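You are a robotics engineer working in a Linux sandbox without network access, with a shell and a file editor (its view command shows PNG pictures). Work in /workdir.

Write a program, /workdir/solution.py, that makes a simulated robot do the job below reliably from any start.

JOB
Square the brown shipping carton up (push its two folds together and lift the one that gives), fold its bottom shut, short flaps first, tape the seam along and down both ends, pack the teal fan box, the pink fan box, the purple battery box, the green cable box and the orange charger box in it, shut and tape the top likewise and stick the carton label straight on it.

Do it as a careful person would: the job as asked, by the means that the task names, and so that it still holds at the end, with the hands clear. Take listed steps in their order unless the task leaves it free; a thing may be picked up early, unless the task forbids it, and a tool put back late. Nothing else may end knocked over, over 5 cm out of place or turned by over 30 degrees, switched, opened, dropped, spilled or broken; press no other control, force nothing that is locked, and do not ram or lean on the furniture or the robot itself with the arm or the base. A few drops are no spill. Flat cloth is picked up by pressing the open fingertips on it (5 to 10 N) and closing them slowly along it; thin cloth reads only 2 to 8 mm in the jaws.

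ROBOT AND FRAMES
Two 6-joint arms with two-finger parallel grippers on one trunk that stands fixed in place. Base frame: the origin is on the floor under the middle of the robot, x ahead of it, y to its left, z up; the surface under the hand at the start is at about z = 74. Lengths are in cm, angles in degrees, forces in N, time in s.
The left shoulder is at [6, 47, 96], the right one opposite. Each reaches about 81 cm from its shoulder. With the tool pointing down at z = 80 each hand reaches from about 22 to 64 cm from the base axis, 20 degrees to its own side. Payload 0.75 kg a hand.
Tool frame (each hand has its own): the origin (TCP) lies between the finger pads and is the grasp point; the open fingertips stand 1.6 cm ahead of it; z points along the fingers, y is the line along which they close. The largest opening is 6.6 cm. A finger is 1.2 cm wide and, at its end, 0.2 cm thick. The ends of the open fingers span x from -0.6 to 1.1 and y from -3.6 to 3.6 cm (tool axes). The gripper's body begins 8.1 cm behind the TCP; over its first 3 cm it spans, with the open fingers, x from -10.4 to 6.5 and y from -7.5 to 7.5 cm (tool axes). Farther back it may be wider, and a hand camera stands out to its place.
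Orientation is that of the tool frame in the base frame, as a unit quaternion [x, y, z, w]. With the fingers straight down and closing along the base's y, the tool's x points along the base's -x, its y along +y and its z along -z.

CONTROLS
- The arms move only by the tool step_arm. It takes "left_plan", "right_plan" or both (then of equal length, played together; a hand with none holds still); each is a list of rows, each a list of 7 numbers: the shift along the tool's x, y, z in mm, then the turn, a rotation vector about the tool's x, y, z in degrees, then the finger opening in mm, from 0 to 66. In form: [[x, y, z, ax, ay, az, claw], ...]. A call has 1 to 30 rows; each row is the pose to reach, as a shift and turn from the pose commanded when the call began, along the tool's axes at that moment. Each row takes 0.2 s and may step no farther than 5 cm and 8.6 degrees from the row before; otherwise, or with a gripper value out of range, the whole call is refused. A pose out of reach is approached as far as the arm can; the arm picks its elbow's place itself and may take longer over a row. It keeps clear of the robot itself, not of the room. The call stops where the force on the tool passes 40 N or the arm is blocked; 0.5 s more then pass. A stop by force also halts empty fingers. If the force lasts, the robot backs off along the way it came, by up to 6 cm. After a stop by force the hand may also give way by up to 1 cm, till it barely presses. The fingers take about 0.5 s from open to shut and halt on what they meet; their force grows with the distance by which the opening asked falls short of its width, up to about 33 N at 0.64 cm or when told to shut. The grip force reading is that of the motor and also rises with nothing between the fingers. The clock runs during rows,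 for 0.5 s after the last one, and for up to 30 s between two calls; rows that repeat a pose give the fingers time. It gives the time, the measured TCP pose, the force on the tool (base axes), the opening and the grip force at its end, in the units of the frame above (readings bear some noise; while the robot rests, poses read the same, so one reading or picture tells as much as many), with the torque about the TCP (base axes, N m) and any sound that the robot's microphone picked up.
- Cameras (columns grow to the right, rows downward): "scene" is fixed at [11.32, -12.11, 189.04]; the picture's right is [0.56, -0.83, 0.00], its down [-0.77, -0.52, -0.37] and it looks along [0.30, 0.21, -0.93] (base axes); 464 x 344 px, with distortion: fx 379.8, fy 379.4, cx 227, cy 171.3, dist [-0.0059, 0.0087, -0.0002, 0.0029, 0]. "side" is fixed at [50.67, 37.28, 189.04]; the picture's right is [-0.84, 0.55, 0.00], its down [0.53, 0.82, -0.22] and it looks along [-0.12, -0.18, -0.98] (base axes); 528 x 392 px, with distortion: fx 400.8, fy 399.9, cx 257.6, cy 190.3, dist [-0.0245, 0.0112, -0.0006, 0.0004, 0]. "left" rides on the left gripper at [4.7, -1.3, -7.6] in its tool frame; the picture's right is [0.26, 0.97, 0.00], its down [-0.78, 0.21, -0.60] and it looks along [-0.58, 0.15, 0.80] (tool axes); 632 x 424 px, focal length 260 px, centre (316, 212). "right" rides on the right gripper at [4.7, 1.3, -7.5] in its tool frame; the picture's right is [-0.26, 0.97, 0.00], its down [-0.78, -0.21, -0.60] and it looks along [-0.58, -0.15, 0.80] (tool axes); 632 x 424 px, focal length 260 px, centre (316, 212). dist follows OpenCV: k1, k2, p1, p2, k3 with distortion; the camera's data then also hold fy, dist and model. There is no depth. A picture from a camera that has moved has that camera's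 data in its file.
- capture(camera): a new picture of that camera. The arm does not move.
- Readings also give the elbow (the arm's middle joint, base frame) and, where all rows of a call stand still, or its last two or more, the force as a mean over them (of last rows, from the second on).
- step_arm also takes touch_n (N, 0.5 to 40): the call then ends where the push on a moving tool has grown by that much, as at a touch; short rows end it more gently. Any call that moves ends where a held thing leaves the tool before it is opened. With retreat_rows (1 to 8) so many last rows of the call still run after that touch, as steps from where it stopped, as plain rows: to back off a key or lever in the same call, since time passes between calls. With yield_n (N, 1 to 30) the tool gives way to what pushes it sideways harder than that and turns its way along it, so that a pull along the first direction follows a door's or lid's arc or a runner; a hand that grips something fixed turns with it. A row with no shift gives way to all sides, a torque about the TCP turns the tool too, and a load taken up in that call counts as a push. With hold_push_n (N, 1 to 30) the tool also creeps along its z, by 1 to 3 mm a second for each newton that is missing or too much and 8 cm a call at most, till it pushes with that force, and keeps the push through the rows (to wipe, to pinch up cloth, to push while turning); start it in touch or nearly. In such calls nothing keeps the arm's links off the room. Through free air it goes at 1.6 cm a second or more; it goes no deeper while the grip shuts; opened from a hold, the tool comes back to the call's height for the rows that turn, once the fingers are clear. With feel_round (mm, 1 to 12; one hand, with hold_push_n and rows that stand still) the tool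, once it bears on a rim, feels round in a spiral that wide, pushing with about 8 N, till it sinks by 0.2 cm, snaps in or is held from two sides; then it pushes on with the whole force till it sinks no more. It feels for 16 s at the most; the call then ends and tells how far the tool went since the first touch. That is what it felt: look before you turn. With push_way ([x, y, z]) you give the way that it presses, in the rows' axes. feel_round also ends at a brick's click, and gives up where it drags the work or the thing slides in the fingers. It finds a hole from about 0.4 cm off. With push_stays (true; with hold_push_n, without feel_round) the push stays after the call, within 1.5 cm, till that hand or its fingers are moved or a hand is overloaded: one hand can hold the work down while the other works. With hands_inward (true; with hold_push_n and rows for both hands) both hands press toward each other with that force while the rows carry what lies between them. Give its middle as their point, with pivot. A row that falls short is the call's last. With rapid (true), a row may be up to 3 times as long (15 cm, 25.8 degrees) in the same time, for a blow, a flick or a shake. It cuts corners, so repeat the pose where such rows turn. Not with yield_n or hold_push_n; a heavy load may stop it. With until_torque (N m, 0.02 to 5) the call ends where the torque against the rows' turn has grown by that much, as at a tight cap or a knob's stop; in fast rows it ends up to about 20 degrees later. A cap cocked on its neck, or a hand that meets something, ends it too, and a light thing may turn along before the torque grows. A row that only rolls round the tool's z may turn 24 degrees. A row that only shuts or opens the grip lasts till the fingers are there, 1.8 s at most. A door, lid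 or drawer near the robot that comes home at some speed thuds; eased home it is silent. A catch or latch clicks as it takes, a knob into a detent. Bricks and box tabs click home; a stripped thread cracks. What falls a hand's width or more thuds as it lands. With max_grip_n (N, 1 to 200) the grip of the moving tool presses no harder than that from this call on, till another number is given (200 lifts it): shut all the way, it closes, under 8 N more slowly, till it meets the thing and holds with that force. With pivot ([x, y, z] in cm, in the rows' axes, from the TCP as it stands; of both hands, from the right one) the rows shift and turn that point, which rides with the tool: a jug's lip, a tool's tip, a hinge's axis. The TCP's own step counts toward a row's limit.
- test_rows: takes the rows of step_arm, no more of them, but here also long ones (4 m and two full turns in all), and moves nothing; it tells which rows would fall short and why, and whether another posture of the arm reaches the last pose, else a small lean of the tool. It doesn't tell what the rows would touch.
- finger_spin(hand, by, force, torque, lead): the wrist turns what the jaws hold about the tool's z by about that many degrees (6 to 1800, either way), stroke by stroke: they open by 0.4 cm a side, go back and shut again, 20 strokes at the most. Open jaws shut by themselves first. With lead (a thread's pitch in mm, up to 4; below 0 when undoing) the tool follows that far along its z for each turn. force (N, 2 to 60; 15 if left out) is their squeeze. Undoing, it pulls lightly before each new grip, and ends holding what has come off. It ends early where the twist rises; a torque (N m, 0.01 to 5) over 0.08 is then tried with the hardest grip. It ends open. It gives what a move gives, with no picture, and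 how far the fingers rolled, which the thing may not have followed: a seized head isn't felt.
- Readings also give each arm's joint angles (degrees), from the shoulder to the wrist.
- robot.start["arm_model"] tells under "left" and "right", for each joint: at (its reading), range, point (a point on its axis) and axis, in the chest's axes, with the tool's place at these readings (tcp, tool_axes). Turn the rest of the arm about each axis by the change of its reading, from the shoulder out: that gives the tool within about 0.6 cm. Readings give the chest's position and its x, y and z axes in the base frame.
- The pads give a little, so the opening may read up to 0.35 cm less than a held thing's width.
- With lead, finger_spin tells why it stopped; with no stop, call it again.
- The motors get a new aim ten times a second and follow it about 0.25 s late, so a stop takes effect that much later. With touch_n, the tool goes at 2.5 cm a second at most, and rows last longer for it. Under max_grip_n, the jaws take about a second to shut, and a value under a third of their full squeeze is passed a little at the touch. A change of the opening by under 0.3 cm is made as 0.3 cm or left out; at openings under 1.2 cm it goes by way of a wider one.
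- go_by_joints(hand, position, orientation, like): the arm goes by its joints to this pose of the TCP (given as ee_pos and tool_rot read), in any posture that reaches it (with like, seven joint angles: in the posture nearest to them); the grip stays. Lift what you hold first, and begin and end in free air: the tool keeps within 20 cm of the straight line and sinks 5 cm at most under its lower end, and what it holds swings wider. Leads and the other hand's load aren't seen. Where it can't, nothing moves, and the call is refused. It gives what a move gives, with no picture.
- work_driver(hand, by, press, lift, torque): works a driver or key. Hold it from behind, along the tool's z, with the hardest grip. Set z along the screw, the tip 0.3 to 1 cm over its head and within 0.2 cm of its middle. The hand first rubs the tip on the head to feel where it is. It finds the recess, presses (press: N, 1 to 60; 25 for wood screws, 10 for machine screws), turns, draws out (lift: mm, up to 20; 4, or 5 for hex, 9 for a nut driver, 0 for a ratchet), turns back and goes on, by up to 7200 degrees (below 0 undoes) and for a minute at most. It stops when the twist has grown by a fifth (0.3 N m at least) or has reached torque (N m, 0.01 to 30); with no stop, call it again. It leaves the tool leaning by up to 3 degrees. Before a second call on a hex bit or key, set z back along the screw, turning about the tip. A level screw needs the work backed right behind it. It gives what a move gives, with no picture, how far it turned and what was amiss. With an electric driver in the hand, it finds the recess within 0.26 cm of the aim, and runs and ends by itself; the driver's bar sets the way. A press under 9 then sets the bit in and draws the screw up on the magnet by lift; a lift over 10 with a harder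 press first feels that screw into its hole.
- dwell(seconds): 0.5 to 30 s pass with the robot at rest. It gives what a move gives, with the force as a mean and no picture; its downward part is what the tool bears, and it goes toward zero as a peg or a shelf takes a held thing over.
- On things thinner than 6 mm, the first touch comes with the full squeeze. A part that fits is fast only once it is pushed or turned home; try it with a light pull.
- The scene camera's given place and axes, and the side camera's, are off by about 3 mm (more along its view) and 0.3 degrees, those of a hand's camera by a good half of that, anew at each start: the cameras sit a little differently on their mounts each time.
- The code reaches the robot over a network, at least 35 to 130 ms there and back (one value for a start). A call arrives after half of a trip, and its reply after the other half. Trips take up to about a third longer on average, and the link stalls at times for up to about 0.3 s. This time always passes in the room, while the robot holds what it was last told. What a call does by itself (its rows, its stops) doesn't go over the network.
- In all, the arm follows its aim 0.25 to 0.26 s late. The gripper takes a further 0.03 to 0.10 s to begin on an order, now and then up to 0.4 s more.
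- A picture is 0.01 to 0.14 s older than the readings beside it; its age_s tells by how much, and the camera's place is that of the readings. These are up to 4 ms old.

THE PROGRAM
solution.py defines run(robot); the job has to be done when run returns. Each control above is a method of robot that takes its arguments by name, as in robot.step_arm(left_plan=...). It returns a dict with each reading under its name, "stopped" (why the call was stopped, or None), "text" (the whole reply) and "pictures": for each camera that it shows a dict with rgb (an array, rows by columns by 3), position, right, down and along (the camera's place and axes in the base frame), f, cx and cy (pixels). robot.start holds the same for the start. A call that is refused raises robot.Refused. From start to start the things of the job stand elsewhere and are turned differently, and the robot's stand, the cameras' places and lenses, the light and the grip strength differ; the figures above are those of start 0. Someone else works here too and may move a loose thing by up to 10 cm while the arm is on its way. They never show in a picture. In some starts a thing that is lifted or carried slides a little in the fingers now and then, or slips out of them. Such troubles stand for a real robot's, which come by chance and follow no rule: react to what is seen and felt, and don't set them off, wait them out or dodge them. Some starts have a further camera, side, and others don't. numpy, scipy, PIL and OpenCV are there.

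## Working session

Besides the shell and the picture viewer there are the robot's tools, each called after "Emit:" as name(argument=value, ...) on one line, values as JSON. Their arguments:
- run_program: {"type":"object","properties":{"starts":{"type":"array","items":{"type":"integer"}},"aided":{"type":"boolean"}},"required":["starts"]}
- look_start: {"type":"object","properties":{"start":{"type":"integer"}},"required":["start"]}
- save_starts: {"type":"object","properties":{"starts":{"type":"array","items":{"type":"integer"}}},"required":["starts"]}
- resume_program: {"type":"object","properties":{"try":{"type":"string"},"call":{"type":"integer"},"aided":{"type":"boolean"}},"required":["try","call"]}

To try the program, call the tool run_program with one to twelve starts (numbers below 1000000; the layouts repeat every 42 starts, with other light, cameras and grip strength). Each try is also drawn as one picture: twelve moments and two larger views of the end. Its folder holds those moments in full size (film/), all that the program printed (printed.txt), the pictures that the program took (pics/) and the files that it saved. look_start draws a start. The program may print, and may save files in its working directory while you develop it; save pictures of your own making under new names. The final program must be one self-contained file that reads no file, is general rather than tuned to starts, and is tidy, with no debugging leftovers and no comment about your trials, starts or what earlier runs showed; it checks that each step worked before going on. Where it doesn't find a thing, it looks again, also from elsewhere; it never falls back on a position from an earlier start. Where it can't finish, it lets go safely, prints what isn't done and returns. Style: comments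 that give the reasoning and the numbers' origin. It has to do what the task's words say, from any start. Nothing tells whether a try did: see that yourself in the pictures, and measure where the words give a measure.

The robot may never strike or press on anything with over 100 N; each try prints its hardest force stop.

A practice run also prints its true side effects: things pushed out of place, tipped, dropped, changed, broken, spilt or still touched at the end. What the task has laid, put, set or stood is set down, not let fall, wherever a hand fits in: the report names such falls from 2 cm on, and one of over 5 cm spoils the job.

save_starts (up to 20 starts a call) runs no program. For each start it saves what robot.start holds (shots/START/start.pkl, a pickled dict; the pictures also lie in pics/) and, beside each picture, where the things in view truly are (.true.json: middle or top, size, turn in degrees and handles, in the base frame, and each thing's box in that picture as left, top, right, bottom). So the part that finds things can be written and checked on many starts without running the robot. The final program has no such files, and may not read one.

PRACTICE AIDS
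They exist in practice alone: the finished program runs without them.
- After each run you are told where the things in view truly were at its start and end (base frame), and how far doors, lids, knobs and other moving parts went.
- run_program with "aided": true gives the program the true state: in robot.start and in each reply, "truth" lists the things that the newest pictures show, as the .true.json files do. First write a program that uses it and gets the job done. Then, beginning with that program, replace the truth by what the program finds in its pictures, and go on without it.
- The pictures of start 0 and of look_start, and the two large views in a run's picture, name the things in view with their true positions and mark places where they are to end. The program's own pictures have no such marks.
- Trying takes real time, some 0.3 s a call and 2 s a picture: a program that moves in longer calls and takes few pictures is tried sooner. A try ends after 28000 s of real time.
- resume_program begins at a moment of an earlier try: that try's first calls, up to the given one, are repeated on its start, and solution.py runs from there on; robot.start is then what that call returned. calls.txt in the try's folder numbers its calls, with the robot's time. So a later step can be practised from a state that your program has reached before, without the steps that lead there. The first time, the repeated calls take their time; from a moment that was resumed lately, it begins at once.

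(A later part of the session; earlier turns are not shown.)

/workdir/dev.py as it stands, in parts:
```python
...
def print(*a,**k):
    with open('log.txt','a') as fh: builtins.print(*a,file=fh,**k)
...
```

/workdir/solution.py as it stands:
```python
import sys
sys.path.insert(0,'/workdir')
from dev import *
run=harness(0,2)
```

```bash
cd /workdir && cat src/7_tape.py src/8_pack.py src/9_label.py src/A_run.py
```

```text
# ---------------------------------------------------------------------------------------------
# Taping
# ---------------------------------------------------------------------------------------------

# In the gun's frame: where the handle is gripped, the roller's middle, and the centre of its 4.5 N.
HANDLE, ROLLER, GUN_CENTRE = vec(-8.5, -1.8, 2.9), vec(14.1, -5.0, 3.4), vec(2.5, 0.2, 2.9)
ROLLER_RADIUS, NOSE, TAPE = 1.1, 23.5, 4.8
IN_LINE = np.column_stack([Z, Y, -X])  # the gun's axes in the tool's, with the handle along the fingers


class Taper(Folder):

    def on_handle(self, raised=0.0, dip=90.0, claw=0.0):
        """The hand on the gun's handle, which is raised by so many degrees about the nose."""
        return Way(self.gun(*HANDLE + NOSE * vec(1 - cos(raised), 0, sin(raised))),
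                   self.gun.axes @ pointing(0, dip), claw, at=TCP)

    def hanging(self, height):
        return self.on_handle().shifted(self.gun.axes @ vec(-2, 0, NOSE + height))

    def take_gun(self):
        """Takes the gun so that it points along the fingers; held crosswise it would twist out of them.

        With its nose left on the table, it turns between the pads as the handle is raised.
        """
        right = self.right

        def hover(gun):
            self.gun = gun
            return self.on_handle(claw=5.6).shifted(11 * Z)

        for _ in range(3):
            self.approach(right, GUN, self.gun, hover, self.seek_gun)
            self.move({right: self.on_handle(claw=5.6)}, step=1.5)
            self.arms.grip(0, right)
            if 1.9 < right.opening < 2.5:
                self.move({right: [*(self.on_handle(a) for a in range(5, 51, 5)), self.on_handle(50, 50)]}, step=2, turn=5)
                right.load = 4.5, IN_LINE @ (GUN_CENTRE - HANDLE)
                self.move({right: [self.on_handle(50, 50).toward(self.hanging(4), 0.5).shifted(1.5 * Z), self.hanging(4)]},
                          step=1.5, turn=4)
                return
            self.arms.grip(5.6, right)
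            self.move({right: hover(self.gun)})
        raise Trouble("the tape gun's handle cannot be gripped")

    def put_gun(self):
        right = self.right
        self.move({right: self.hanging(5)}, swing=True)
        self.move({right: self.on_handle(50, 50).shifted(2 * Z)}, step=1.5, turn=4, touching=True)
        right.load = None
        self.move({right: [self.on_handle(50, 50), *(self.on_handle(a) for a in range(50, -1, -5)),
                           self.on_handle().shifted(-0.3 * Z)]}, step=2, turn=5, hold=1, touching=True)
        self.arms.grip(5.6, right)
        self.move({right: self.on_handle(claw=5.6).shifted(12 * Z)})

    def rolling(self, y, height, dip, along=0.0, down=0.0):
        """The gun's roller over the seam, its handle toward the right and raised by `dip`.

        Pressed down, the arm carries it sideways by a millimetre for each newton.
        """
        twist = rot(Y, self.twist)
        return Way(self.carton(-0.1 * down, y, height), self.carton.axes @ pointing(90, dip, 90) @ twist.T, 0,
                   self.carton.axes @ vec(0, along, -down), twist @ IN_LINE @ (ROLLER - HANDLE))

    def aim_gun(self, top, start, taped):
        """Hovers over the seam and finds how far the gun is twisted between the pads.

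        The tape only takes within 1.3 cm of the seam, which is 3 degrees of twist. The left hand looks
        along the seam, or at the first strip's end, and sees the tape at the gun's nose.
        """
        right, (across, ahead, _), self.twist = self.right, self.carton.axes.T, 0.0
        self.move({right: self.rolling(-20, max(top + 5, 18), 50)}, swing=True)
        for _ in range(4):
            self.move({right: self.rolling(start, top + ROLLER_RADIUS + 3, 45)})
            self.arms.settle(right)
            view, roller = self.eyes.hand(self.left), right.here(right.way.at).point
            nose, clear = view.band(view.tan, line(roller + ahead, 2 * Z), across, TAPE)
            if taped:
                seam, plain = view.band(view.tan, line(self.carton(0, LONG, top - 1), -2 * Z), across, TAPE)
            else:
                seam, plain = view.band(view.shade, line(self.carton(0, 5, top), 6 * ahead), across, 0.3)
            print('aim', np.round([nose, clear, seam, plain], 2))
            if clear < 0.15:
                break
            off = nose - (seam if plain > 0.1 and abs(seam) < 1.5 else 0)
            self.twist -= np.degrees(off / NOSE)
            if abs(off) < 0.7:
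                return
        raise Trouble("the tape gun sits askew in the hand")

    def lay_strip(self, top, start):
        """Rolls tape from `start` along the seam, over its right end and down the wall, and cuts it.

        It has been laid if it rips off the roll on each stretch and only snaps at the blade.
        The gun rocks in the jaws: on the top its roller trails by 2.5 cm, on the wall it hangs 2.7 cm low.
        """
        right, high, out = self.right, top + ROLLER_RADIUS, -LONG - ROLLER_RADIUS

        def roll(*stations, **how):
            self.arms.heard.clear()
            self.move({right: [self.rolling(*station) for station in stations]}, **how)
            return " ".join(self.arms.heard)

        roll((start, high + 2, 45))
        stretches = [roll((start, high + 0.5, 45), (start - 2, high - 0.8, 45, 0, 8), (start - 4, high - 0.8, 45, -2, 8), step=0.8)]
        if "rip" not in stretches[0]:
            roll((start - 4, high + 3, 45))
            return False
        stretches += [roll((-5, high - 0.8, 45, -3, 8), (out - 0.5, high - 0.8, 36, -1, 8), step=1)]
        corner = roll((out - 2, high + 0.4, 31, -2, 1), step=0.6)
        corner += roll((out - 1.5, top, 30, 0, 1), (out + 0.4, top - 0.2, 30, 6, 2), (out + 0.4, top - 1.3, 30, 6, 3), step=0.8)
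        low = max(top - 5.5, 7)  # where the nose still clears the table
        wall = roll((out + 0.4, low, 30, 6, 3), step=1)
        cut = roll((out - 0.6, low - 0.3, 48, 4, 3), (out - 2.2, low - 0.5, 65, 3, 2), step=1.5, turn=4)
        cut += roll((out - 4, low - 0.5, 65, 0, 1), (out - 9, low - 0.5, 65), step=1.5)
        print('strip', stretches, [corner, wall, cut])
        return (all("rip" in heard for heard in (*stretches, corner + wall))
                and "snap" not in "".join(stretches) + corner and "snap" in wall + cut)

    def tape_right_end(self, top, start, taped):
        """With the left hand holding the flaps down; it lets go afterwards."""
        for _ in range(4):
            self.take_gun()
            self.aim_gun(top, start, taped)
            laid = self.lay_strip(top, start)
            self.move({self.right: self.rolling(-23, max(self.right.way.point[2] - TABLE, 12), 70)})
            self.put_gun()
            if laid:
                break
        else:
            raise Trouble("the tape does not take")
        free = self.left.way.shifted(3 * Z, push=0 * Z)
        self.move({self.left: [free, free.backed(6)]})
        self.withdraw(*self.both)
        self.find_carton(carton(top), *self.both)

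    def first_strip(self, top):
        self.withdraw(self.right)
        self.find_carton(carton(top), self.right)
        self.tape_right_end(top, 3, False)

    def second_strip(self, top):
        astride = self.tip((OPEN / 2, LONG - 1.6, top), -90, 38, claw=OPEN)
        self.move({self.left: astride.shifted(4 * Z)}, swing=True)
        self.move({self.left: [astride, replace(astride, push=-12 * Z)]}, step=1.2)
        self.tape_right_end(top, 8, True)


# ---------------------------------------------------------------------------------------------
# Packing
# ---------------------------------------------------------------------------------------------

FLOOR = 0.75  # the folded bottom flaps
SHELF = FLOOR + FAN[2]


@dataclass(frozen=True)
class Berth:
    """How a box is gripped, and where the middle of its bottom goes in the carton."""
    size: tuple
    point: np.ndarray
    axes: np.ndarray
    depth: float      # of the fingertips under the box's top
    dip: float = 90   # of the hand, along the box
    along: float = 0  # of the fingers from the box's middle

    @property
    def tips(self):
        return vec(self.along, 0, self.size[2] - self.depth)

    def holding(self, point, axes, claw=0.0):
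        """The hand with the box's bottom at this point."""
        grip = pointing(0, self.dip)
        return Way(point, axes @ grip, claw, at=TIP - self.tips @ grip)

    def taking(self, box, lean, claw):
        """The hand at the standing box. If it leans sideways, the box tips square to the jaws as they shut."""
        return Way(box(*self.tips + Z * claw / 4 * abs(sin(lean))), box.axes @ rot(X, lean) @ pointing(0, self.dip), claw)

    def eyeing(self, box):
        """Turned as for the grip, so that the arm's errors are the same in the look and in the grip."""
        return looking(box(0, 0, self.size[2]), box.axes @ pointing(0, self.dip), 31 - self.size[2])

    def tilted(self, by):
        """Gripped at another dip. In the carton the hand stands as before, so the box lands on one end."""
        axes = self.axes @ rot(Y, -by)
        rise = self.size[0] / 2 * (abs(axes[2, 0]) - abs(self.axes[2, 0]))
        return replace(self, dip=self.dip + by, axes=axes, point=self.point + rise * Z)


# The hand is nearly as wide as the carton, so the fans go in leaning and rock back against the long
# walls. The flat boxes lie on them, between the short flaps' ends. The charger box is too high for
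# that; the fingers only just enter the gap between the fans, so it hangs from one end to reach down.
BERTHS = dict(teal=Berth(FAN, vec(5.7, 0, FLOOR + 1.0), rot(Y, -20) @ rot(Z, -90), 3.3),
              pink=Berth(FAN, vec(-5.7, 0, FLOOR + 1.0), rot(Y, 20) @ rot(Z, -90), 3.3),
              purple=Berth(SMALL, vec(4.6, -0.7, SHELF), rot(Z, 0), 1.7, 75),
              green=Berth(SMALL, vec(-4.6, -0.7, SHELF), rot(Z, 180), 1.7, 75),
              orange=Berth(CHARGER, vec(0, 5.8, 2.5), rot(X, -30) @ rot(Z, -90), 1.1, 120, 2.5))
OVER_FLAPS = BOARD + WALL + FLAP + 2.5


class Packer(Taper):

    def choose_grip(self, colour, box):
        """Either end ahead, and leaning no more than keeps the hand off the robot, the carton and the wall."""
        blocks = PLATE, Block(self.carton, (2 * WIDE + 1, 2 * LONG + 1, OVER_FLAPS))
        leans = (0,) if SIZES[colour] == FAN else (0, -7, 7, -14, 14)

        def cost(grip):
            place, berth, lean = grip
            ways = berth.taking(place, lean, OPEN), self.left.reaching(berth.eyeing(place))
            angles = [self.left.solve(way, spare=2) for way in ways]
            if any(q is None for q in angles):
                return np.inf
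            body = np.vstack([way.tcp + HAND_BODY @ way.axes.T for way in ways])
            lack = max(1 - min(self.wall - 1 - body[:, 1].max(), *(b.gap(body).min() for b in blocks)), 0)
            return 30 * lack + abs(berth.dip - BERTHS[colour].dip) + 1.5 * abs(lean) + abs(angles[0][5]) / 30

        return min(itertools.product((box, box.moved(yaw=180)), (BERTHS[colour].tilted(by) for by in (0, -7, 7, -14, 14)),
                                     leans), key=cost)

    def holds(self, colour):
        """The pads give by up to 0.35 cm."""
        return self.left.way.claw == 0 and -0.55 < self.left.opening - SIZES[colour][1] < 0.25

    def lift(self):
        """Takes the left hand straight up, until what it holds is over the carton's flaps."""
        way = replace(self.left.way, push=0 * Z)
        heights = np.linspace(0, max(TABLE + OVER_FLAPS + 3 - (way.tcp + way.axes @ TIP)[2], 0), 5)
        self.move({self.left: [self.left.reaching(way.shifted(height * Z)) for height in heights[1:]]}, step=2.5)

    def pick(self, colour):
        """Grips the box and tells its berth."""
        left, size = self.left, SIZES[colour]

        def hover(box):
            self.boxes[colour] = box
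            place, berth, _ = self.choose_grip(colour, box)
            return left.reaching(berth.eyeing(place))

        self.approach(left, PALE_BOXES[colour], self.boxes[colour], hover, lambda views: self.seek_box(colour, views))
        place, berth, lean = self.choose_grip(colour, self.boxes[colour])
        grip = berth.taking(place, lean, min(size[1] + 1.5 + abs(lean) / 20, OPEN))
        print('grip', colour, place, berth.dip, lean)
        self.move({left: left.reaching(grip.backed(berth.depth + 1.5))})
        self.arms.settle(left, within=0.12)
        self.move({left: grip}, step=1, touch_n=8)
        if (left.here().point - grip.point)[2] < 0.6:
            self.arms.grip(0, left)
        if not self.holds(colour):
            self.arms.grip(grip.claw, left)
            raise Trouble(f"the fingers missed the {colour} box")
        return berth

    def stow(self, berth):
        left = self.left

        def station(height, inward=0.0):
            point = berth.point + vec(-inward * np.sign(berth.point[0]), 0, height)
            return berth.holding(self.carton(*point), self.carton.axes @ berth.axes)

        self.find_carton(OPEN_CARTON, self.right)
        upright = pointing(self.carton.yaw + heading(berth.axes @ X), 90) @ pointing(0, berth.dip).T
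        above = left.reaching(berth.holding(self.carton(0, berth.point[1] / 2 + 1, OVER_FLAPS), upright))
        self.move({left: above}, swing=True)
        self.move({left: station(8, 0.8)}, step=2)
        self.move({left: station(1.5)}, step=1)
        self.move({left: station(-0.3)}, step=0.6, touching=True)
        self.arms.grip(min(berth.size[1] + 0.7, OPEN), left)
        self.move({left: left.way.backed(berth.depth + 1)}, step=1, touching=True)
        self.move({left: left.reaching(replace(above, claw=None, at=TIP))})

    def pack(self, colour):
        for attempt in range(6):
            try:
                if not self.holds(colour):
                    berth = self.pick(colour)
                self.lift()
                return self.stow(berth)
            except Trouble as trouble:
                print('retry', trouble)
                if attempt == 5:
                    raise
                self.lift()


# ---------------------------------------------------------------------------------------------
# The label
# ---------------------------------------------------------------------------------------------

HELD = LABEL_SIZE[0] / 2 - 1.6  # from its middle to the fingertips, within the 2.4 cm that overhang the feeder
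LABEL_ASIDE = 4.6  # from the seam to its middle: the leaflet shows it centred on a long flap
STUCK_LABEL = replace(LABEL, paint=(("white",), ("table", "brown")), parts=(block(LABEL_SIZE, (0, 0, TOP)),))


class Labeller(Packer):

    def take_label(self):
        """Pinches its free end, as level as the tape gun and the robot's base plate allow, and peels it off."""
        right = self.right

        def hover(label):
            self.label = label
            return right.reaching(looking(label(0, 0, LABEL_HEIGHT), label.axes @ DOWN, 24))

        def station(dip, claw, back=0.0, height=0.0):
            return Way(self.label(-HELD - back, 0, LABEL_HEIGHT + height), self.label.axes @ pointing(0, dip, 90), claw,
                       cocked=True)

        def cost(dip):
            way = station(dip, 3, 3)
            gap = min(b.gap(way.tcp + HAND_BODY @ way.axes.T).min() for b in (PLATE, *gun_blocks(self.gun)))
            return dip + 30 * max(1 - gap, 0)

        self.approach(right, LABEL, self.label, hover, self.seek_label)
        dip = min(range(25, 56, 5), key=cost)
        self.move({right: station(dip, 3, 3, 8)}, swing=True)
        self.move({right: station(dip, 3, 3)}, step=2)
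        self.arms.settle(right, within=0.12)
        # The hand rises as it shuts, or the upper fingertip would come down on the feeder's edge.
        self.move({right: [station(dip, 3), station(dip, 1.8, 0, 0.3), station(dip, 0, 0, 0.9)]}, step=1, hold=4, touching=True)
        self.move({right: [station(dip, 0, 0.5, 2), station(dip, 0, 3, 6)]}, step=0.7)
        self.move({right: station(25, 0, 5, 14)}, step=1.5)

    def over_flap(self, height, back=0.0, claw=0.0):
        """The label's held end over its place. At a dip of 25 degrees the lower finger lies almost flat."""
        twist = rot(Y, self.twist)
        return Way(self.carton(LABEL_ASIDE, -HELD - back, TOP + height), self.carton.axes @ pointing(90, 25, 90) @ twist.T,
                   claw, cocked=True)

    def aim_label(self):
        """Holds the label over the carton and turns it straight; tells whether there is one in the fingers."""
        def shape(along, across, twist, droop):
            axes = self.carton.axes @ rot(Z, 90) @ rot(Y, droop) @ rot(Z, twist)
            return [self.right.here().point + (block(LABEL_SIZE) + (HELD + along, across, 0)) @ axes.T]

        self.twist = 0.0
        self.move({self.right: self.over_flap(9),
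                   self.left: looking(self.carton(LABEL_ASIDE, 0, TOP + 5), pointing(-90, 70), 22)}, swing=True)
        for _ in range(3):
            self.arms.settle(self.right)
            views = [self.eyes.hand(self.left)]
            numbers = fit(views, STUCK_LABEL.paint, shape, (0, 0, 0, 39), (1, 1.5, 20, 5))
            share, area = evidence(views, STUCK_LABEL.paint, shape(*numbers))
            print('label', np.round(numbers, 1), share, area)
            if share < 0.7 or area < 40:
                return False
            if abs(numbers[2]) < 2:
                break
            self.twist += numbers[2]
            self.move({self.right: self.over_flap(9)})
        return True

    def stick_label(self):
        """The free end goes down first. The left hand holds it there while the right one draws away, then smooths it."""
        left, right = self.both

        def pressing(y, height, claw, down=0.0):
            return Way(self.carton(LABEL_ASIDE, y, TOP + height), self.carton.axes @ pointing(-90, 65), claw, -down * Z)

        for _ in range(3):
            self.take_label()
            if self.aim_label():
                break
            self.withdraw(*self.both)
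        else:
            raise Trouble("the label does not come off its feeder")
        self.move({right: self.over_flap(0.6)}, step=0.8, touching=True)
        self.move({left: pressing(3, 4, 4)}, swing=True)
        self.move({left: pressing(3, 0, 4, 8)}, step=1)
        self.move({right: [self.over_flap(1, 0, 1), self.over_flap(1, 1.5, 1), self.over_flap(1.2, 4, 1),
                           self.over_flap(8, 8, 1)]}, step=0.7)
        self.withdraw(right)
        for claw in (0.8, 3.2, 5.6):
            for end in (-5.1, 5.1):
                self.move({left: [replace(left.way.shifted(1.2 * Z), push=0 * Z), pressing(-end / 4, 1.2, claw),
                                  pressing(-end / 4, 0, claw, 7), pressing(end, 0, claw, 7)]}, step=0.8)
        self.move({left: pressing(5, 5, OPEN)})
        self.withdraw(left)
        self.check_label()

    def check_label(self):
        views = self.find_carton(carton(TOP), *self.both)
        label = STUCK_LABEL.refine(views, self.carton.moved(LABEL_ASIDE, 0, 90))
        print('stuck', label and (self.carton.local(label()), wrap(label.yaw - self.carton.yaw - 90, 180)))
        if label is None or abs(wrap(label.yaw - self.carton.yaw - 90, 180)) > 6:
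            raise Trouble("the label does not lie straight on the carton")


# ---------------------------------------------------------------------------------------------
# The job
# ---------------------------------------------------------------------------------------------

class Job(Labeller):

    def shut(self, top):
        self.crease_short_flaps(top - BOARD)
        self.fold_long_flaps(top - BOARD)

    def shut_top(self):
        self.boxes.clear()
        self.withdraw(*self.both)
        self.find_carton(OPEN_CARTON, *self.both)
        self.shut(TOP)

    def steps(self):
        return [("finding the things", self.survey),
                ("squaring the carton", self.square),
                ("standing it bottom up", self.stand_on_head),
                ("folding the bottom shut", lambda: self.shut(BOTTOM)),
                ("taping the bottom to one end", lambda: self.first_strip(BOTTOM)),
                ("turning the carton round", lambda: self.turn_round(BOTTOM)),
                ("taping the bottom to the other end", lambda: self.second_strip(BOTTOM)),
                ("laying the carton over", self.lay_over),
                ("standing it upright", self.stand_upright),
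                *((f"packing the {colour} box", lambda colour=colour: self.pack(colour)) for colour in BOXES),
                ("folding the top shut", self.shut_top),
                ("taping the top to one end", lambda: self.first_strip(TOP)),
                ("turning the carton round", lambda: self.turn_round(TOP)),
                ("taping the top to the other end", lambda: self.second_strip(TOP)),
                ("sticking the label on", self.stick_label)]
```

```bash
cd /workdir && cat dev.py go.sh build.sh lg.sh; ls; ls tmp | head -80
```

```text
"""development harness: logging, checkpoints, peeks"""
import sys,pickle,glob,os,time,traceback,inspect
sys.path.insert(0,'/workdir')
import job
from job import *
from PIL import Image,ImageDraw
np.set_printoptions(precision=1,suppress=True,linewidth=200)
import builtins
def print(*a,**k):
    with open('log.txt','a') as fh: builtins.print(*a,file=fh,**k)
job.print=print
class Proxy:
    def __init__(s,robot,n=0): s._r=robot; s.n=n; s.start=robot.start; s.last=robot.start; s.truth=robot.start.get('truth',[]); s.Refused=robot.Refused; s.clock=0; s.pics=[]
    def __getattr__(s,k):
        if k.startswith('_'): raise AttributeError(k)
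        f=getattr(s._r,k)
        def call(**kw):
            r=f(**kw); s.n+=1; s.kw=kw; s.truth=r.get('truth',s.truth); s.clock=r.get('clock',s.clock)
            if k!='capture':
                s.last=r
                odd={a[:40]:str(b)[:60] for a,b in r.items() if any(w in a for w in('reach','stopped in','heard','left the','slid'))}
                if odd: print('   !',s.n,odd,*([[(f(r[h+'_ee_pos']),f(r[h+'_ft_force'],0)) for h in ('left','right')]] if set(odd)!={'heard'} else []))
            return r
        return call
    def __getstate__(s): return {'n':s.n}
def f(v,n=1): return ' '.join(f'{x:.{n}f}' for x in v)
def state(truth,names=()):
    out=[]
    for t in truth:
        n=t['name'].replace('brown shipping carton','').strip()
        if 'now' in t:
            if abs(t['now'])>0.5 and not ('wall' in n and abs(t['now']-90)<3) and not ('bottom' in n and abs(t['now']-90)<1): out.append(''.join(w[0] for w in n.split())+f"{t['now']:.0f}")
        elif n=='': out.append(f"C[{f(t['centre'])}]{t['yaw']:.0f}/{t['tilt']}")
        elif 'gun' in n and 'gun' in names and 'handles' in t:
            c=np.array(t['centre']); d=c-np.array(t['handles'][0]); h=rot(Z,t['yaw'])@X
            phi=-np.degrees(np.arctan2(d[2],d@h))+10.95; cs,sn=cos(phi),sin(phi)
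            out.append(f"gun[{f(c)}]{t['yaw']:.0f}/{t.get('tilt')} roller[{f(c+14.1*(h*cs-Z*sn)-5*(h*sn+Z*cs))}]{phi:.0f}")
        elif any(w in n for w in names): out.append(f"{n.split()[0]}[{f(t.get('centre',t.get('top')))}]{t['yaw']:.0f}/{t.get('tilt')}")
    return ' '.join(sorted(out))
def harness(first=0,last=99,ckpt=None,peek=(),log=(),cams=None,names=(),custom=None,pre=None,size=30,every=lambda w:True,follow=False,skip=()):
    def run(robot):
        P=Proxy(robot)
        if ckpt:
            J=pickle.load(open(glob.glob(f'/workdir/runs/{ckpt}*/ck{first}.pkl')[0],'rb')); P.n=J.arms.robot.n
            J.arms.robot=J.eyes.robot=P
            off=max(np.linalg.norm(a.reading[0]-robot.start[a.name+'_ee_pos']) for a in J.both)
            print('resumed, hands off by',round(off,2),state(P.truth))
            for a in J.both: a.way=Way(**vars(a.way))
            J.arms.take(robot.start); J.wall=getattr(J,'wall',65)
            if off>0.4 and not any(a.way.push.any() for a in J.both): J.arms.zero()
        else: J=Job(P)
        cur=[first]; shots=[]; move=Arms.move; grip=Arms.grip
        def note(arms,where):
            with open('all.txt','a') as fh: builtins.print(f'#{P.n} {where}',*[f"{a.name[0].upper()} p[{f(a.here(a.way.at).point)}] e[{f(a.here(a.way.at).point-a.way.point)}] P[{f(a.way.push,0)}] F[{f(a.force,0)}] o{a.opening:.2f} s[{f(a.sag)}]" for a in arms],file=fh)
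            if cur[0] not in log and cur[0] not in peek or not every(where): return
            if cur[0] in peek:
                for c in cams or J.eyes.fixed:
                    v=View(P.capture(camera=c)['pictures'][c],1)
                    if c in J.eyes.fixed and J.carton:
                        px,d=v.project((list(arms)[-1].here().point if follow else J.carton(0,0,12))[None]); r=size*v.focal[0]/d[0]; u,w=px[0]
                        im=Image.fromarray(v.rgb).crop((u-r,w-r*.8,u+r,w+r*.8)).resize((300,240),Image.BICUBIC)
                    else: im=Image.fromarray(v.rgb).resize((300,240))
                    ImageDraw.Draw(im).text((2,2),f'{P.n} {where}',fill=(255,255,0)); shots.append(im)
            print(f'#{P.n} {where}',*[f"{a.name[0].upper()} {'p['+f(a.here(a.way.at).point)+'] ' if a.load else ''}e[{f(a.here(a.way.at).point-a.way.point)}] F[{f(a.force,0)}] o{a.opening:.1f}" for a in arms],'|',state(P.truth,names))
        def caller():
            fr=inspect.stack()[2]; return f'{fr.function}:{fr.lineno}'
        def moved(self,paths,*a,**k):
            w=caller()
            try: move(self,paths,*a,**k)
            finally:
                if not w.startswith(('withdraw','settle')): note(list(paths),w)
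        def gripped(self,claw,*arms,**k): w=caller(); grip(self,claw,*arms,**k); note(arms,w)
        Arms.move=moved; Arms.grip=gripped; J.move=J.arms.move
        hand,room=Eyes.hand,Eyes.room; views=[]
        def keep(v): views.append((cur[0],P.n,{k:x for k,x in vars(v).items() if k not in('masks','sums','hsv')},P.truth))
        def hand2(self,arm): v=hand(self,arm); keep(v); return v
        def room2(self): V=room(self); [keep(v) for v in V]; return V
        Eyes.hand,Eyes.room=hand2,room2
        try:
            if pre: pre(J)
            if custom: custom(J,P)
            for i,(name,step) in enumerate(J.steps()):
                if i<first or i>last or custom or i in skip: continue
                cur[0]=i; t=time.process_time(); step()
                c=J.carton; print(f'== {i} {name}: call {P.n} t={P.clock:.0f} cpu={time.process_time()-t:.0f} carton {c.x:.1f} {c.y:.1f} {c.yaw:.0f} |',state(P.truth,names))
                mv=J.move; J.move=None; pickle.dump(J,open(f'ck{i+1}.pkl','wb')); J.move=mv
        except Exception as e:
            W=Image.new('RGB',(1264,848))
            for j,c in enumerate(robot.start['pictures']): W.paste(Image.fromarray(P.capture(camera=c)['pictures'][c]['rgb']).resize((632,424)),(j%2*632,j//2*424))
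            W.save('fail.png')
            print('FAILED in',cur[0],'call',P.n,repr(e)[:90],state(P.truth,names),[f'{t.name}:{t.lineno}' for t in traceback.extract_tb(e.__traceback__)[1:] if t.name not in('moved','gripped')])
        finally:
            Arms.move,Arms.grip,Eyes.hand,Eyes.room=move,grip,hand,room
            pickle.dump(views,open('views.pkl','wb'))
            for k in range(0,len(shots),24):
                S=shots[k:k+24]; W=Image.new('RGB',(300*min(6,len(S)),240*-(-len(S)//6)))
                for j,im in enumerate(S): W.paste(im,(j%6*300,j//6*240))
                W.save(f'peek{k//24}.png')
    return run
def load_views(run):
    out=[]
    for step,n,d,T in pickle.load(open(glob.glob(f'/workdir/runs/{run}*/views.pkl')[0],'rb')):
        v=View.__new__(View); v.__dict__.update(d,sums={},step=step,n=n,truth=T); out.append(v)
    return out
def quick_top(J):
    J.find_carton(OPEN_CARTON,*J.both); J.choose_spot(38.5); J.stand_up(5.4,90); J.find_carton(OPEN_CARTON,*J.both)
    J.shut(10.4); J.first_strip(10.4)
#!/bin/bash
# go.sh "harness args"
cd /workdir; ./build.sh && printf "import sys\nsys.path.insert(0,'/workdir')\nfrom dev import *\nrun=harness($1)\n" > solution.py
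#!/bin/bash
cd /workdir; cat src/[0-9]_*.py src/A_*.py > job.py; python3 -c "import job"
#!/bin/bash
# lg.sh RUN [regex to drop]
for d in /workdir/runs/$1*; do echo "--- $d"; grep -v "'heard': '[rips, na]*'}\|${2:-^zzz}" $d/log.txt | sed 's/np.float64//g' | sed -E 's/([0-9]\.[0-9][0-9])[0-9]+/\1/g' | cut -c1-${W:-220}; done
__pycache__
build.sh
crop.sh
dev.py
dry.py
exp.py
go.sh
hand.py
job.py
last.sh
lg.sh
lib.py
lib0.py
out.sh
pics
runs
shots
solution.py
src
start0
tmp
a.png
ba.py
ba2.py
band.py
calA.pkl
cal_prog.py
calfit.py
cls.py
colours.py
db.py
dbg.py
design.py
design2.py
dry
exp_plate.py
exp_shove.py
exp_tape.py
fl.py
gauge.py
hues.py
lab.py
lay.py
layouts.pkl
m1.png
m2.png
mont.py
mv.py
pal.py
pk.py
plate.py
rg.py
room.py
rp.py
scene.png
side.png
stiff.py
stiff2.py
summ.py
t1.py
t2.py
t3.py
t4.py
t5.py
tr0.pkl
tr13.pkl
tr5.pkl
walls.py
```

```bash
cd /workdir && cat dry.py | head -80; ls tmp/dry | head; ls runs | tail -20; cat runs/113*start102/log.txt | cut -c1-250; tail -12 runs/113*start102/all.txt | cut -c1-300
```

```text
"""kinematic dry run: python dry.py RUN [entry]  - follows the rows perfectly, tells what is out of reach"""
import sys,pickle,runpy,io,contextlib,os,glob
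from lib import *
class Dry:
    class Refused(Exception): pass
    def __init__(s,last,truth=()):
        s.st=dict(last); s.st['truth']=list(truth); s.start=s.st; s.n=0; s.t=0
        s.P={h:(np.array(last[h+'_ee_pos']),Rot.from_quat(last[h+'_tool_rot']).as_matrix()) for h in SIDE}
        s.q={h:np.delete(last[h+'_joint angles'],2) for h in SIDE}
    def out(s):
        d={k:v for k,v in s.st.items() if k in KNOWN}; d['stopped']=None
        for h in SIDE:
            d[h+'_ee_pos']=list(s.P[h][0]); d[h+'_tool_rot']=list(Rot.from_matrix(s.P[h][1]).as_quat()); d[h+'_joint angles']=list(np.insert(s.q[h],2,0)); d[h+'_ft_force']=[0,0,0]
        s.n+=1; return d
    def step_arm(s,**k):
        for h in SIDE:
            if h+'_plan' not in k: continue
            p0,R0=s.P[h]; bad=[]; prev=(p0,R0)
            for i,r in enumerate(k[h+'_plan']):
                P=(p0+R0@np.array(r[:3])/10,R0@Rot.from_rotvec(np.radians(r[3:6])).as_matrix())
                if not rows_ok(prev,P,5,8.6): bad.append(f'{i}:step')
                prev=P; q=nearest_ik(h,*P,s.q[h])
                if q is None: bad.append(f'{i}:reach')
                else:
                    if margin(q)<1: bad.append(f'{i}:lim{q.round()}')
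                    elif np.abs(q-s.q[h]).max()>30: bad.append(f'{i}:jump{q.round()}')
                    s.q[h]=q
                s.P[h]=P
            if bad: print('call',s.n+1,h,bad[:2],len(bad),s.P[h][0],file=sys.stderr)
        s.t+=0.5+0.2*len(k.get('left_plan',k.get('right_plan')))
        return s.out()
    def dwell(s,seconds): return s.out()
    def capture(s,camera):
        s.n+=1; return {'pictures':{camera:{'rgb':np.zeros((2,2,3),np.uint8)}},'truth':s.st['truth']}
if __name__=='__main__':
    d=glob.glob(f'runs/{sys.argv[1]}*')[0]; L=[]
    with open(d+'/log.pkl','rb') as f:
        try:
            while True: L.append(pickle.load(f))
        except EOFError: pass
    last=L[-1]['last'] if len(sys.argv)<3 else [l for l in L if l['n']<=int(sys.argv[2])][-1]['last']
    truth=[]
    for f in sorted(glob.glob(d+'/*_*.pkl'),key=os.path.getmtime): truth=pickle.load(open(f,'rb'))['truth']+truth
    os.makedirs('tmp/dry',exist_ok=True); os.chdir('tmp/dry')
    r=Dry(last,truth)
    with contextlib.redirect_stdout(io.StringIO()): runpy.run_path('../../solution.py')['run'](r)
    print('dry ok',r.n,'calls',round(r.t),'s; last call of',d,open('../../'+d+'/calls.txt').read().split('\n')[-2])
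a0_scene.pkl
a0_scene.png
a100_scene.pkl
a100_scene.png
a100_side.pkl
a100_side.png
a1_scene.pkl
a1_scene.png
a25_scene.pkl
a25_scene.png
102_start13
103_start13
104_start13
105_start13
106_start13
107_start13
108_start13
109_start13
110_start13
111_start13
112_start13
113_start100
113_start101
113_start102
113_start103
114_start101
115_start101
116_start101
117_start101
117_start102
== 0 finding the things: call 26 t=34 cpu=4 carton 32.4 2.3 5 | C[31.4 11.9 74.2]-86/0 bw178 carton[61.4 -36.2 81.5]-89/0 lw2 rw2
roomiest Place(x=np.float64(33.349998545847775), y=np.float64(2.8422857208758896), yaw=np.float64(4.608864944716444)) 0.0
roomiest Place(x=np.float64(33.27536782237325), y=np.float64(3.16679368091052), yaw=np.float64(5.439901115716978)) 0.0
   ! 41 {'stopped in row 10 (left hand)': 'the force on the tool passed its limit at 40 N (the readings are from '}
FAILED in 1 call 41 Trouble('the arm was stopped: stopped in row 10 (left hand): the force on the tool passed its limit at 40 N (the readings are from after the stop); the commanded pose is now the measured one') ['square:1038', 'prise:979', 'go:971'tail: cannot open 'runs/113*start102/all.txt' for reading: No such file or directory
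```

```bash
cd /workdir && python3 -c "
import pickle,numpy as np
L=pickle.load(open('tmp/layouts.pkl','rb'))
print(type(L),len(L)); 
for k in list(L)[:2]: print(k,L[k])
"; cat tmp/lab.py; cat start0/pics/000_scene.json | head -50
```

```text
<class 'dict'> 62
0 {'flat': Place(x=np.float64(40.279094756497564), y=np.float64(8.703394677762656), yaw=np.float64(-2.8015664864071823)), 'gun': Place(x=np.float64(39.063826347649), y=np.float64(-21.9996734852687), yaw=np.float64(2.5835293093069254)), 'label': Place(x=np.float64(45.56847615796041), y=np.float64(-39.561110482809895), yaw=np.float64(21.892792043040515)), 'teal': Place(x=np.float64(38.87213834845795), y=np.float64(38.25901946681818), yaw=np.float64(-6.873702990747319)), 'pink': Place(x=np.float64(47.876580911411075), y=np.float64(48.76033081417021), yaw=np.float64(-5.7368621128681525)), 'purple': Place(x=np.float64(23.381219233072745), y=np.float64(54.971360785632925), yaw=np.float64(78.7971862995374)), 'green': Place(x=np.float64(45.346309997267554), y=np.float64(59.44892368631735), yaw=np.float64(5.792068183456536)), 'orange': Place(x=np.float64(31.105093443341605), y=np.float64(58.83149312318295), yaw=np.float64(-81.66999811841183)), 'edge': np.float64(17.0), 'leaf': np.float64(60.0)}
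1 {'flat': Place(x=np.float64(43.8993530596919), y=np.float64(0.5908961851915127), yaw=np.float64(-5.141835780928673)), 'gun': Place(x=np.float64(62.475473077126956), y=np.float64(-25.73047465086099), yaw=np.float64(4.154551664863334)), 'label': Place(x=np.float64(57.67657159448513), y=np.float64(-40.80206820429177), yaw=np.float64(-0.17214041052031348)), 'teal': Place(x=np.float64(55.876745785643365), y=np.float64(36.51404641003776), yaw=np.float64(-0.6716703311342087)), 'pink': Place(x=np.float64(59.26506181409098), y=np.float64(50.139797676613306), yaw=np.float64(54.21290206265269)), 'purple': Place(x=np.float64(40.26539139692716), y=np.float64(30.046673017552838), yaw=np.float64(28.676879959402584)), 'green': Place(x=np.float64(45.28054246540958), y=np.float64(55.75770939804137), yaw=np.float64(-7.412386553835148)), 'orange': Place(x=np.float64(35.959588193891825), y=np.float64(45.0413372585591), yaw=np.float64(-5.1722151586727705)), 'edge': np.float64(29.0), 'leaf': np.float64(66.0)}
import pickle,sys
sys.path.insert(0,'/workdir')
from job import *
np.set_printoptions(precision=0,suppress=True,linewidth=200)
L=pickle.load(open('tmp/layouts.pkl','rb'))
r=Arm('right')
for s,d in L.items():
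    if s>=42: continue
    l=d['label']; out=[]
    for dip in (20,30,40,50):
        g=[];qs=[]
        for back in (0,5):
            w=Way(l(-4,0,7.7),l.axes@pointing(0,dip,90),3).backed(back)
            q=r.solve(w); qs.append(q)
            body=w.tcp+HAND_BODY@w.axes.T
            g.append(min(b.gap(body).min() for b in gun_blocks(d['gun'])+[PLATE]))
        out.append(f"{dip}:{'ok' if all(q is not None for q in qs) else 'NO'} {'' if qs[0] is None else qs[0][3:5]} g{min(g):.1f}")
    print(s,f"({l.x:.0f},{l.y:.0f},{l.yaw:.0f})",' | '.join(out))
{"position": [11.32, -12.11, 189.04], "right": [0.5632, -0.8263, 0.0], "down": [-0.7686, -0.5239, -0.3671], "along": [0.3034, 0.2068, -0.9302], "f": 379.8, "cx": 227.0, "cy": 171.3, "fy": 379.4, "dist": [-0.0059, 0.0087, -0.0002, 0.0029, 0], "model": "radial", "age_s": 0.038}
```

```bash
cd /workdir && cat runs/117*start102/all.txt | cut -c1-260 | sed -n 8,40p; cat runs/113_start102/calls.txt | tail -8 | cut -c1-300
```

```text
#32 make_room:938 L p[31.5 15.2 76.8] e[0.2 -0.1 -0.2] P[0 0 0] F[2 -1 2] o0.00 s[0.0 1.1 0.1 -0.3 0.0 0.3] R p[33.5 -10.7 77.0] e[0.1 -0.1 -0.0] P[0 0 0] F[-0 1 2] o0.00 s[0.0 0.9 0.2 -0.1 0.1 0.2]
#33 make_room:941 L p[32.0 15.9 85.6] e[-0.4 0.1 -0.4] P[0 0 0] F[-1 -0 -4] o0.00 s[0.1 1.3 0.2 0.1 0.3 -0.2] R p[34.1 -10.1 85.4] e[-0.3 0.1 -0.6] P[0 0 0] F[1 -0 -4] o0.00 s[0.2 1.5 0.2 0.2 0.0 -0.4]
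#39 go:971 L p[31.1 25.6 85.9] e[-0.1 -0.1 -0.1] P[0 0 0] F[1 -0 3] o0.00 s[0.1 1.0 0.0 0.1 0.1 -0.5] R p[35.7 -19.2 85.7] e[0.2 -0.2 -0.4] P[0 0 0] F[-4 -2 0] o0.00 s[0.0 1.0 0.5 -0.1 -0.3 0.1]
#40 go:971 L p[31.3 25.9 77.1] e[0.1 0.1 0.1] P[0 0 0] F[0 -0 2] o0.00 s[-0.1 0.9 0.1 -0.1 0.1 -0.0] R p[35.6 -18.8 77.2] e[0.0 0.2 0.1] P[0 0 0] F[0 -0 2] o0.00 s[0.2 1.0 0.3 -0.1 -0.2 0.1]
#42 go:971 L p[31.3 24.9 74.2] e[0.1 0.1 0.2] P[2 -22 -3] F[-3 26 -0] o0.00 s[0.1 0.9 0.1 -0.1 -0.1 -0.1] R p[35.9 -17.9 75.9] e[0.5 0.0 -0.0] P[-2 22 0] F[6 -20 -2] o0.00 s[0.0 1.0 0.4 0.1 -0.3 -0.4]
#43 go:971 L p[31.0 24.8 74.3] e[-0.3 0.1 -0.2] P[1 -6 -1] F[2 2 -5] o0.00 s[0.1 0.9 0.1 -0.1 -0.1 -0.1] R p[34.8 -13.0 86.2] e[-0.1 0.1 0.1] P[-1 6 0] F[-0 -3 -3] o0.00 s[0.0 1.0 0.4 0.1 -0.3 -0.4]
#44 go:971 L p[31.1 26.1 74.1] e[-0.0 0.0 0.0] P[0 0 0] F[3 -1 -3] o0.00 s[0.1 0.9 0.1 -0.1 -0.1 -0.1] R p[35.7 -18.7 78.3] e[0.2 0.1 0.2] P[0 0 0] F[0 1 3] o0.00 s[0.0 1.0 0.4 0.1 -0.3 -0.4]
#45 prise:985 R p[35.6 -19.0 84.9] e[0.0 -0.1 -0.1] P[0 0 0] F[0 0 -4] o0.00 s[-0.1 1.3 0.2 0.1 0.1 -0.1]
#46 open_up:996 L p[30.9 25.6 83.0] e[-0.3 0.1 -0.0] P[0 0 0] F[-0 0 -3] o0.00 s[0.2 0.8 0.3 -0.3 0.2 0.5] R p[35.4 -18.5 85.2] e[-0.1 -0.1 0.1] P[0 0 0] F[-3 -3 1] o6.61 s[0.1 1.1 0.4 -0.2 0.1 0.1]
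#47 open_up:996 L p[31.5 25.7 74.1] e[0.3 0.1 0.2] P[0 0 0] F[-10 10 21] o0.00 s[0.2 0.8 0.3 -0.3 0.2 0.5] R p[35.8 -18.3 76.1] e[0.3 0.1 0.2] P[0 0 0] F[-1 0 1] o6.61 s[0.1 1.1 0.4 -0.2 0.1 0.1]
#48 open_up:1001 L p[32.5 15.9 74.5] e[0.4 0.2 -0.0] P[0 -5 -1] F[-0 6 -1] o0.00 s[0.2 0.8 0.3 -0.3 0.2 0.5] R p[35.2 -12.0 90.2] e[0.3 -0.1 0.2] P[-0 5 0] F[-3 -10 1] o6.61 s[0.1 1.1 0.4 -0.2 0.1 0.1]
#49 open_up:1005 R p[35.3 -12.0 89.8] e[0.4 -0.2 0.1] P[-0 3 -8] F[1 -3 13] o6.61 s[0.1 1.1 0.4 -0.2 0.1 0.1]
#50 open_up:1007 L p[31.8 18.9 96.2] e[-0.0 0.2 -0.3] P[0 0 0] F[0 -1 -3] o0.00 s[-0.0 0.7 0.9 -0.0 -0.3 0.3]
#51 overbend:1017 L p[32.5 7.7 96.2] e[-0.5 -0.1 -0.2] P[0 0 0] F[-3 5 -2] o0.00 s[0.3 0.6 1.5 0.3 -0.7 0.2]
#52 overbend:1018 L p[33.2 7.8 92.4] e[0.3 -0.0 -0.0] P[0 0 -7] F[-1 -2 14] o0.00 s[0.3 0.6 1.5 0.3 -0.7 0.2]
#53 overbend:1020 R p[35.4 -16.7 96.6] e[0.1 0.1 -0.1] P[0 0 0] F[0 0 -2] o6.61 s[-0.0 1.2 0.4 0.0 -0.0 -0.1]
#54 overbend:1021 L p[31.9 23.7 87.3] e[0.6 -0.2 0.4] P[0 0 -2] F[2 -2 3] o0.00 s[0.3 0.6 1.5 0.3 -0.7 0.2]
#56 overbend:1023 L p[32.9 12.0 98.5] e[0.3 0.1 -0.2] P[0 0 0] F[1 -1 -3] o0.00 s[0.1 1.0 1.1 -0.0 -0.4 -0.0]
#62 go:1078 L p[14.6 14.6 98.2] e[-0.2 -0.1 -0.2] P[0 0 0] F[1 -0 1] o4.96 s[0.1 0.5 0.4 0.4 -0.3 0.0] R p[16.5 -10.7 98.2] e[-0.1 0.0 -0.1] P[0 0 0] F[-0 -0 1] o5.01 s[0.2 0.6 0.2 0.4 -0.3 0.0]
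#63 go:1078 L p[15.0 14.6 90.4] e[0.2 -0.1 -0.0] P[0 0 0] F[1 3 2] o4.96 s[-0.1 0.7 0.3 0.1 -0.2 0.0] R p[16.8 -10.7 90.4] e[0.2 -0.0 0.0] P[0 0 0] F[-0 -3 2] o5.01 s[-0.1 0.7 0.2 0.2 -0.2 -0.0]
#64 go:1078 L p[20.6 15.0 89.8] e[-0.1 -0.1 -0.1] P[0 0 0] F[-2 -4 -4] o4.96 s[0.0 1.0 0.0 0.3 -0.2 0.1] R p[22.6 -10.3 89.9] e[0.0 0.0 -0.1] P[0 0 0] F[0 2 2] o5.01 s[-0.1 0.8 0.1 0.4 -0.2 0.1]
#65 stand_up:1084 L p[20.6 15.0 89.8] e[-0.1 -0.1 -0.1] P[0 0 0] F[-0 -3 -1] o0.25 s[0.0 1.0 0.0 0.3 -0.2 0.1] R p[22.6 -10.3 89.8] e[0.0 -0.0 -0.2] P[0 0 0] F[0 1 2] o0.25 s[-0.1 0.8 0.1 0.4 -0.2 0.1]
#66 go:1078 L p[40.6 16.6 100.9] e[0.0 -0.1 0.7] P[0 0 0] F[-1 1 7] o0.25 s[0.2 0.4 -0.1 -0.0 -0.4 -0.1] R p[41.2 -9.0 100.9] e[0.6 -0.3 0.7] P[0 0 0] F[0 -1 6] o0.25 s[-0.5 0.4 -0.3 -0.0 -0.4 0.1]
#67 go:1078 L p[40.8 16.7 100.0] e[0.2 -0.0 0.5] P[0 0 0] F[3 -2 18] o0.22 s[0.2 0.4 -0.1 -0.0 -0.4 -0.1] R p[40.7 -8.8 100.1] e[0.1 -0.1 0.6] P[0 0 0] F[4 3 11] o0.25 s[-0.5 0.4 -0.3 -0.0 -0.4 0.1]
#68 stand_up:1089 L p[40.7 16.9 98.9] e[0.1 0.2 -0.6] P[0 0 0] F[0 -0 2] o4.03 s[0.2 0.4 -0.1 -0.0 -0.4 -0.1] R p[40.6 -8.8 100.3] e[0.0 -0.1 0.8] P[0 0 0] F[-6 -5 -3] o4.06 s[-0.5 0.4 -0.3 -0.0 -0.4 0.1]
#69 stand_up:1090 L p[34.6 16.9 104.7] e[0.0 0.1 -0.8] P[0 0 0] F[4 -5 1] o4.03 s[-0.1 1.1 -0.0 0.5 -0.0 -0.2] R p[34.1 -8.7 104.4] e[-0.5 0.1 -1.1] P[0 0 0] F[4 6 1] o4.06 s[-0.1 1.0 0.3 0.4 -0.1 -0.1]
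34 45.3 s step_arm
35 45.4 s capture
36 45.5 s capture
37 45.6 s capture
38 45.6 s capture
39 49.1 s step_arm
40 50.3 s step_arm
41 52.8 s step_arm
```

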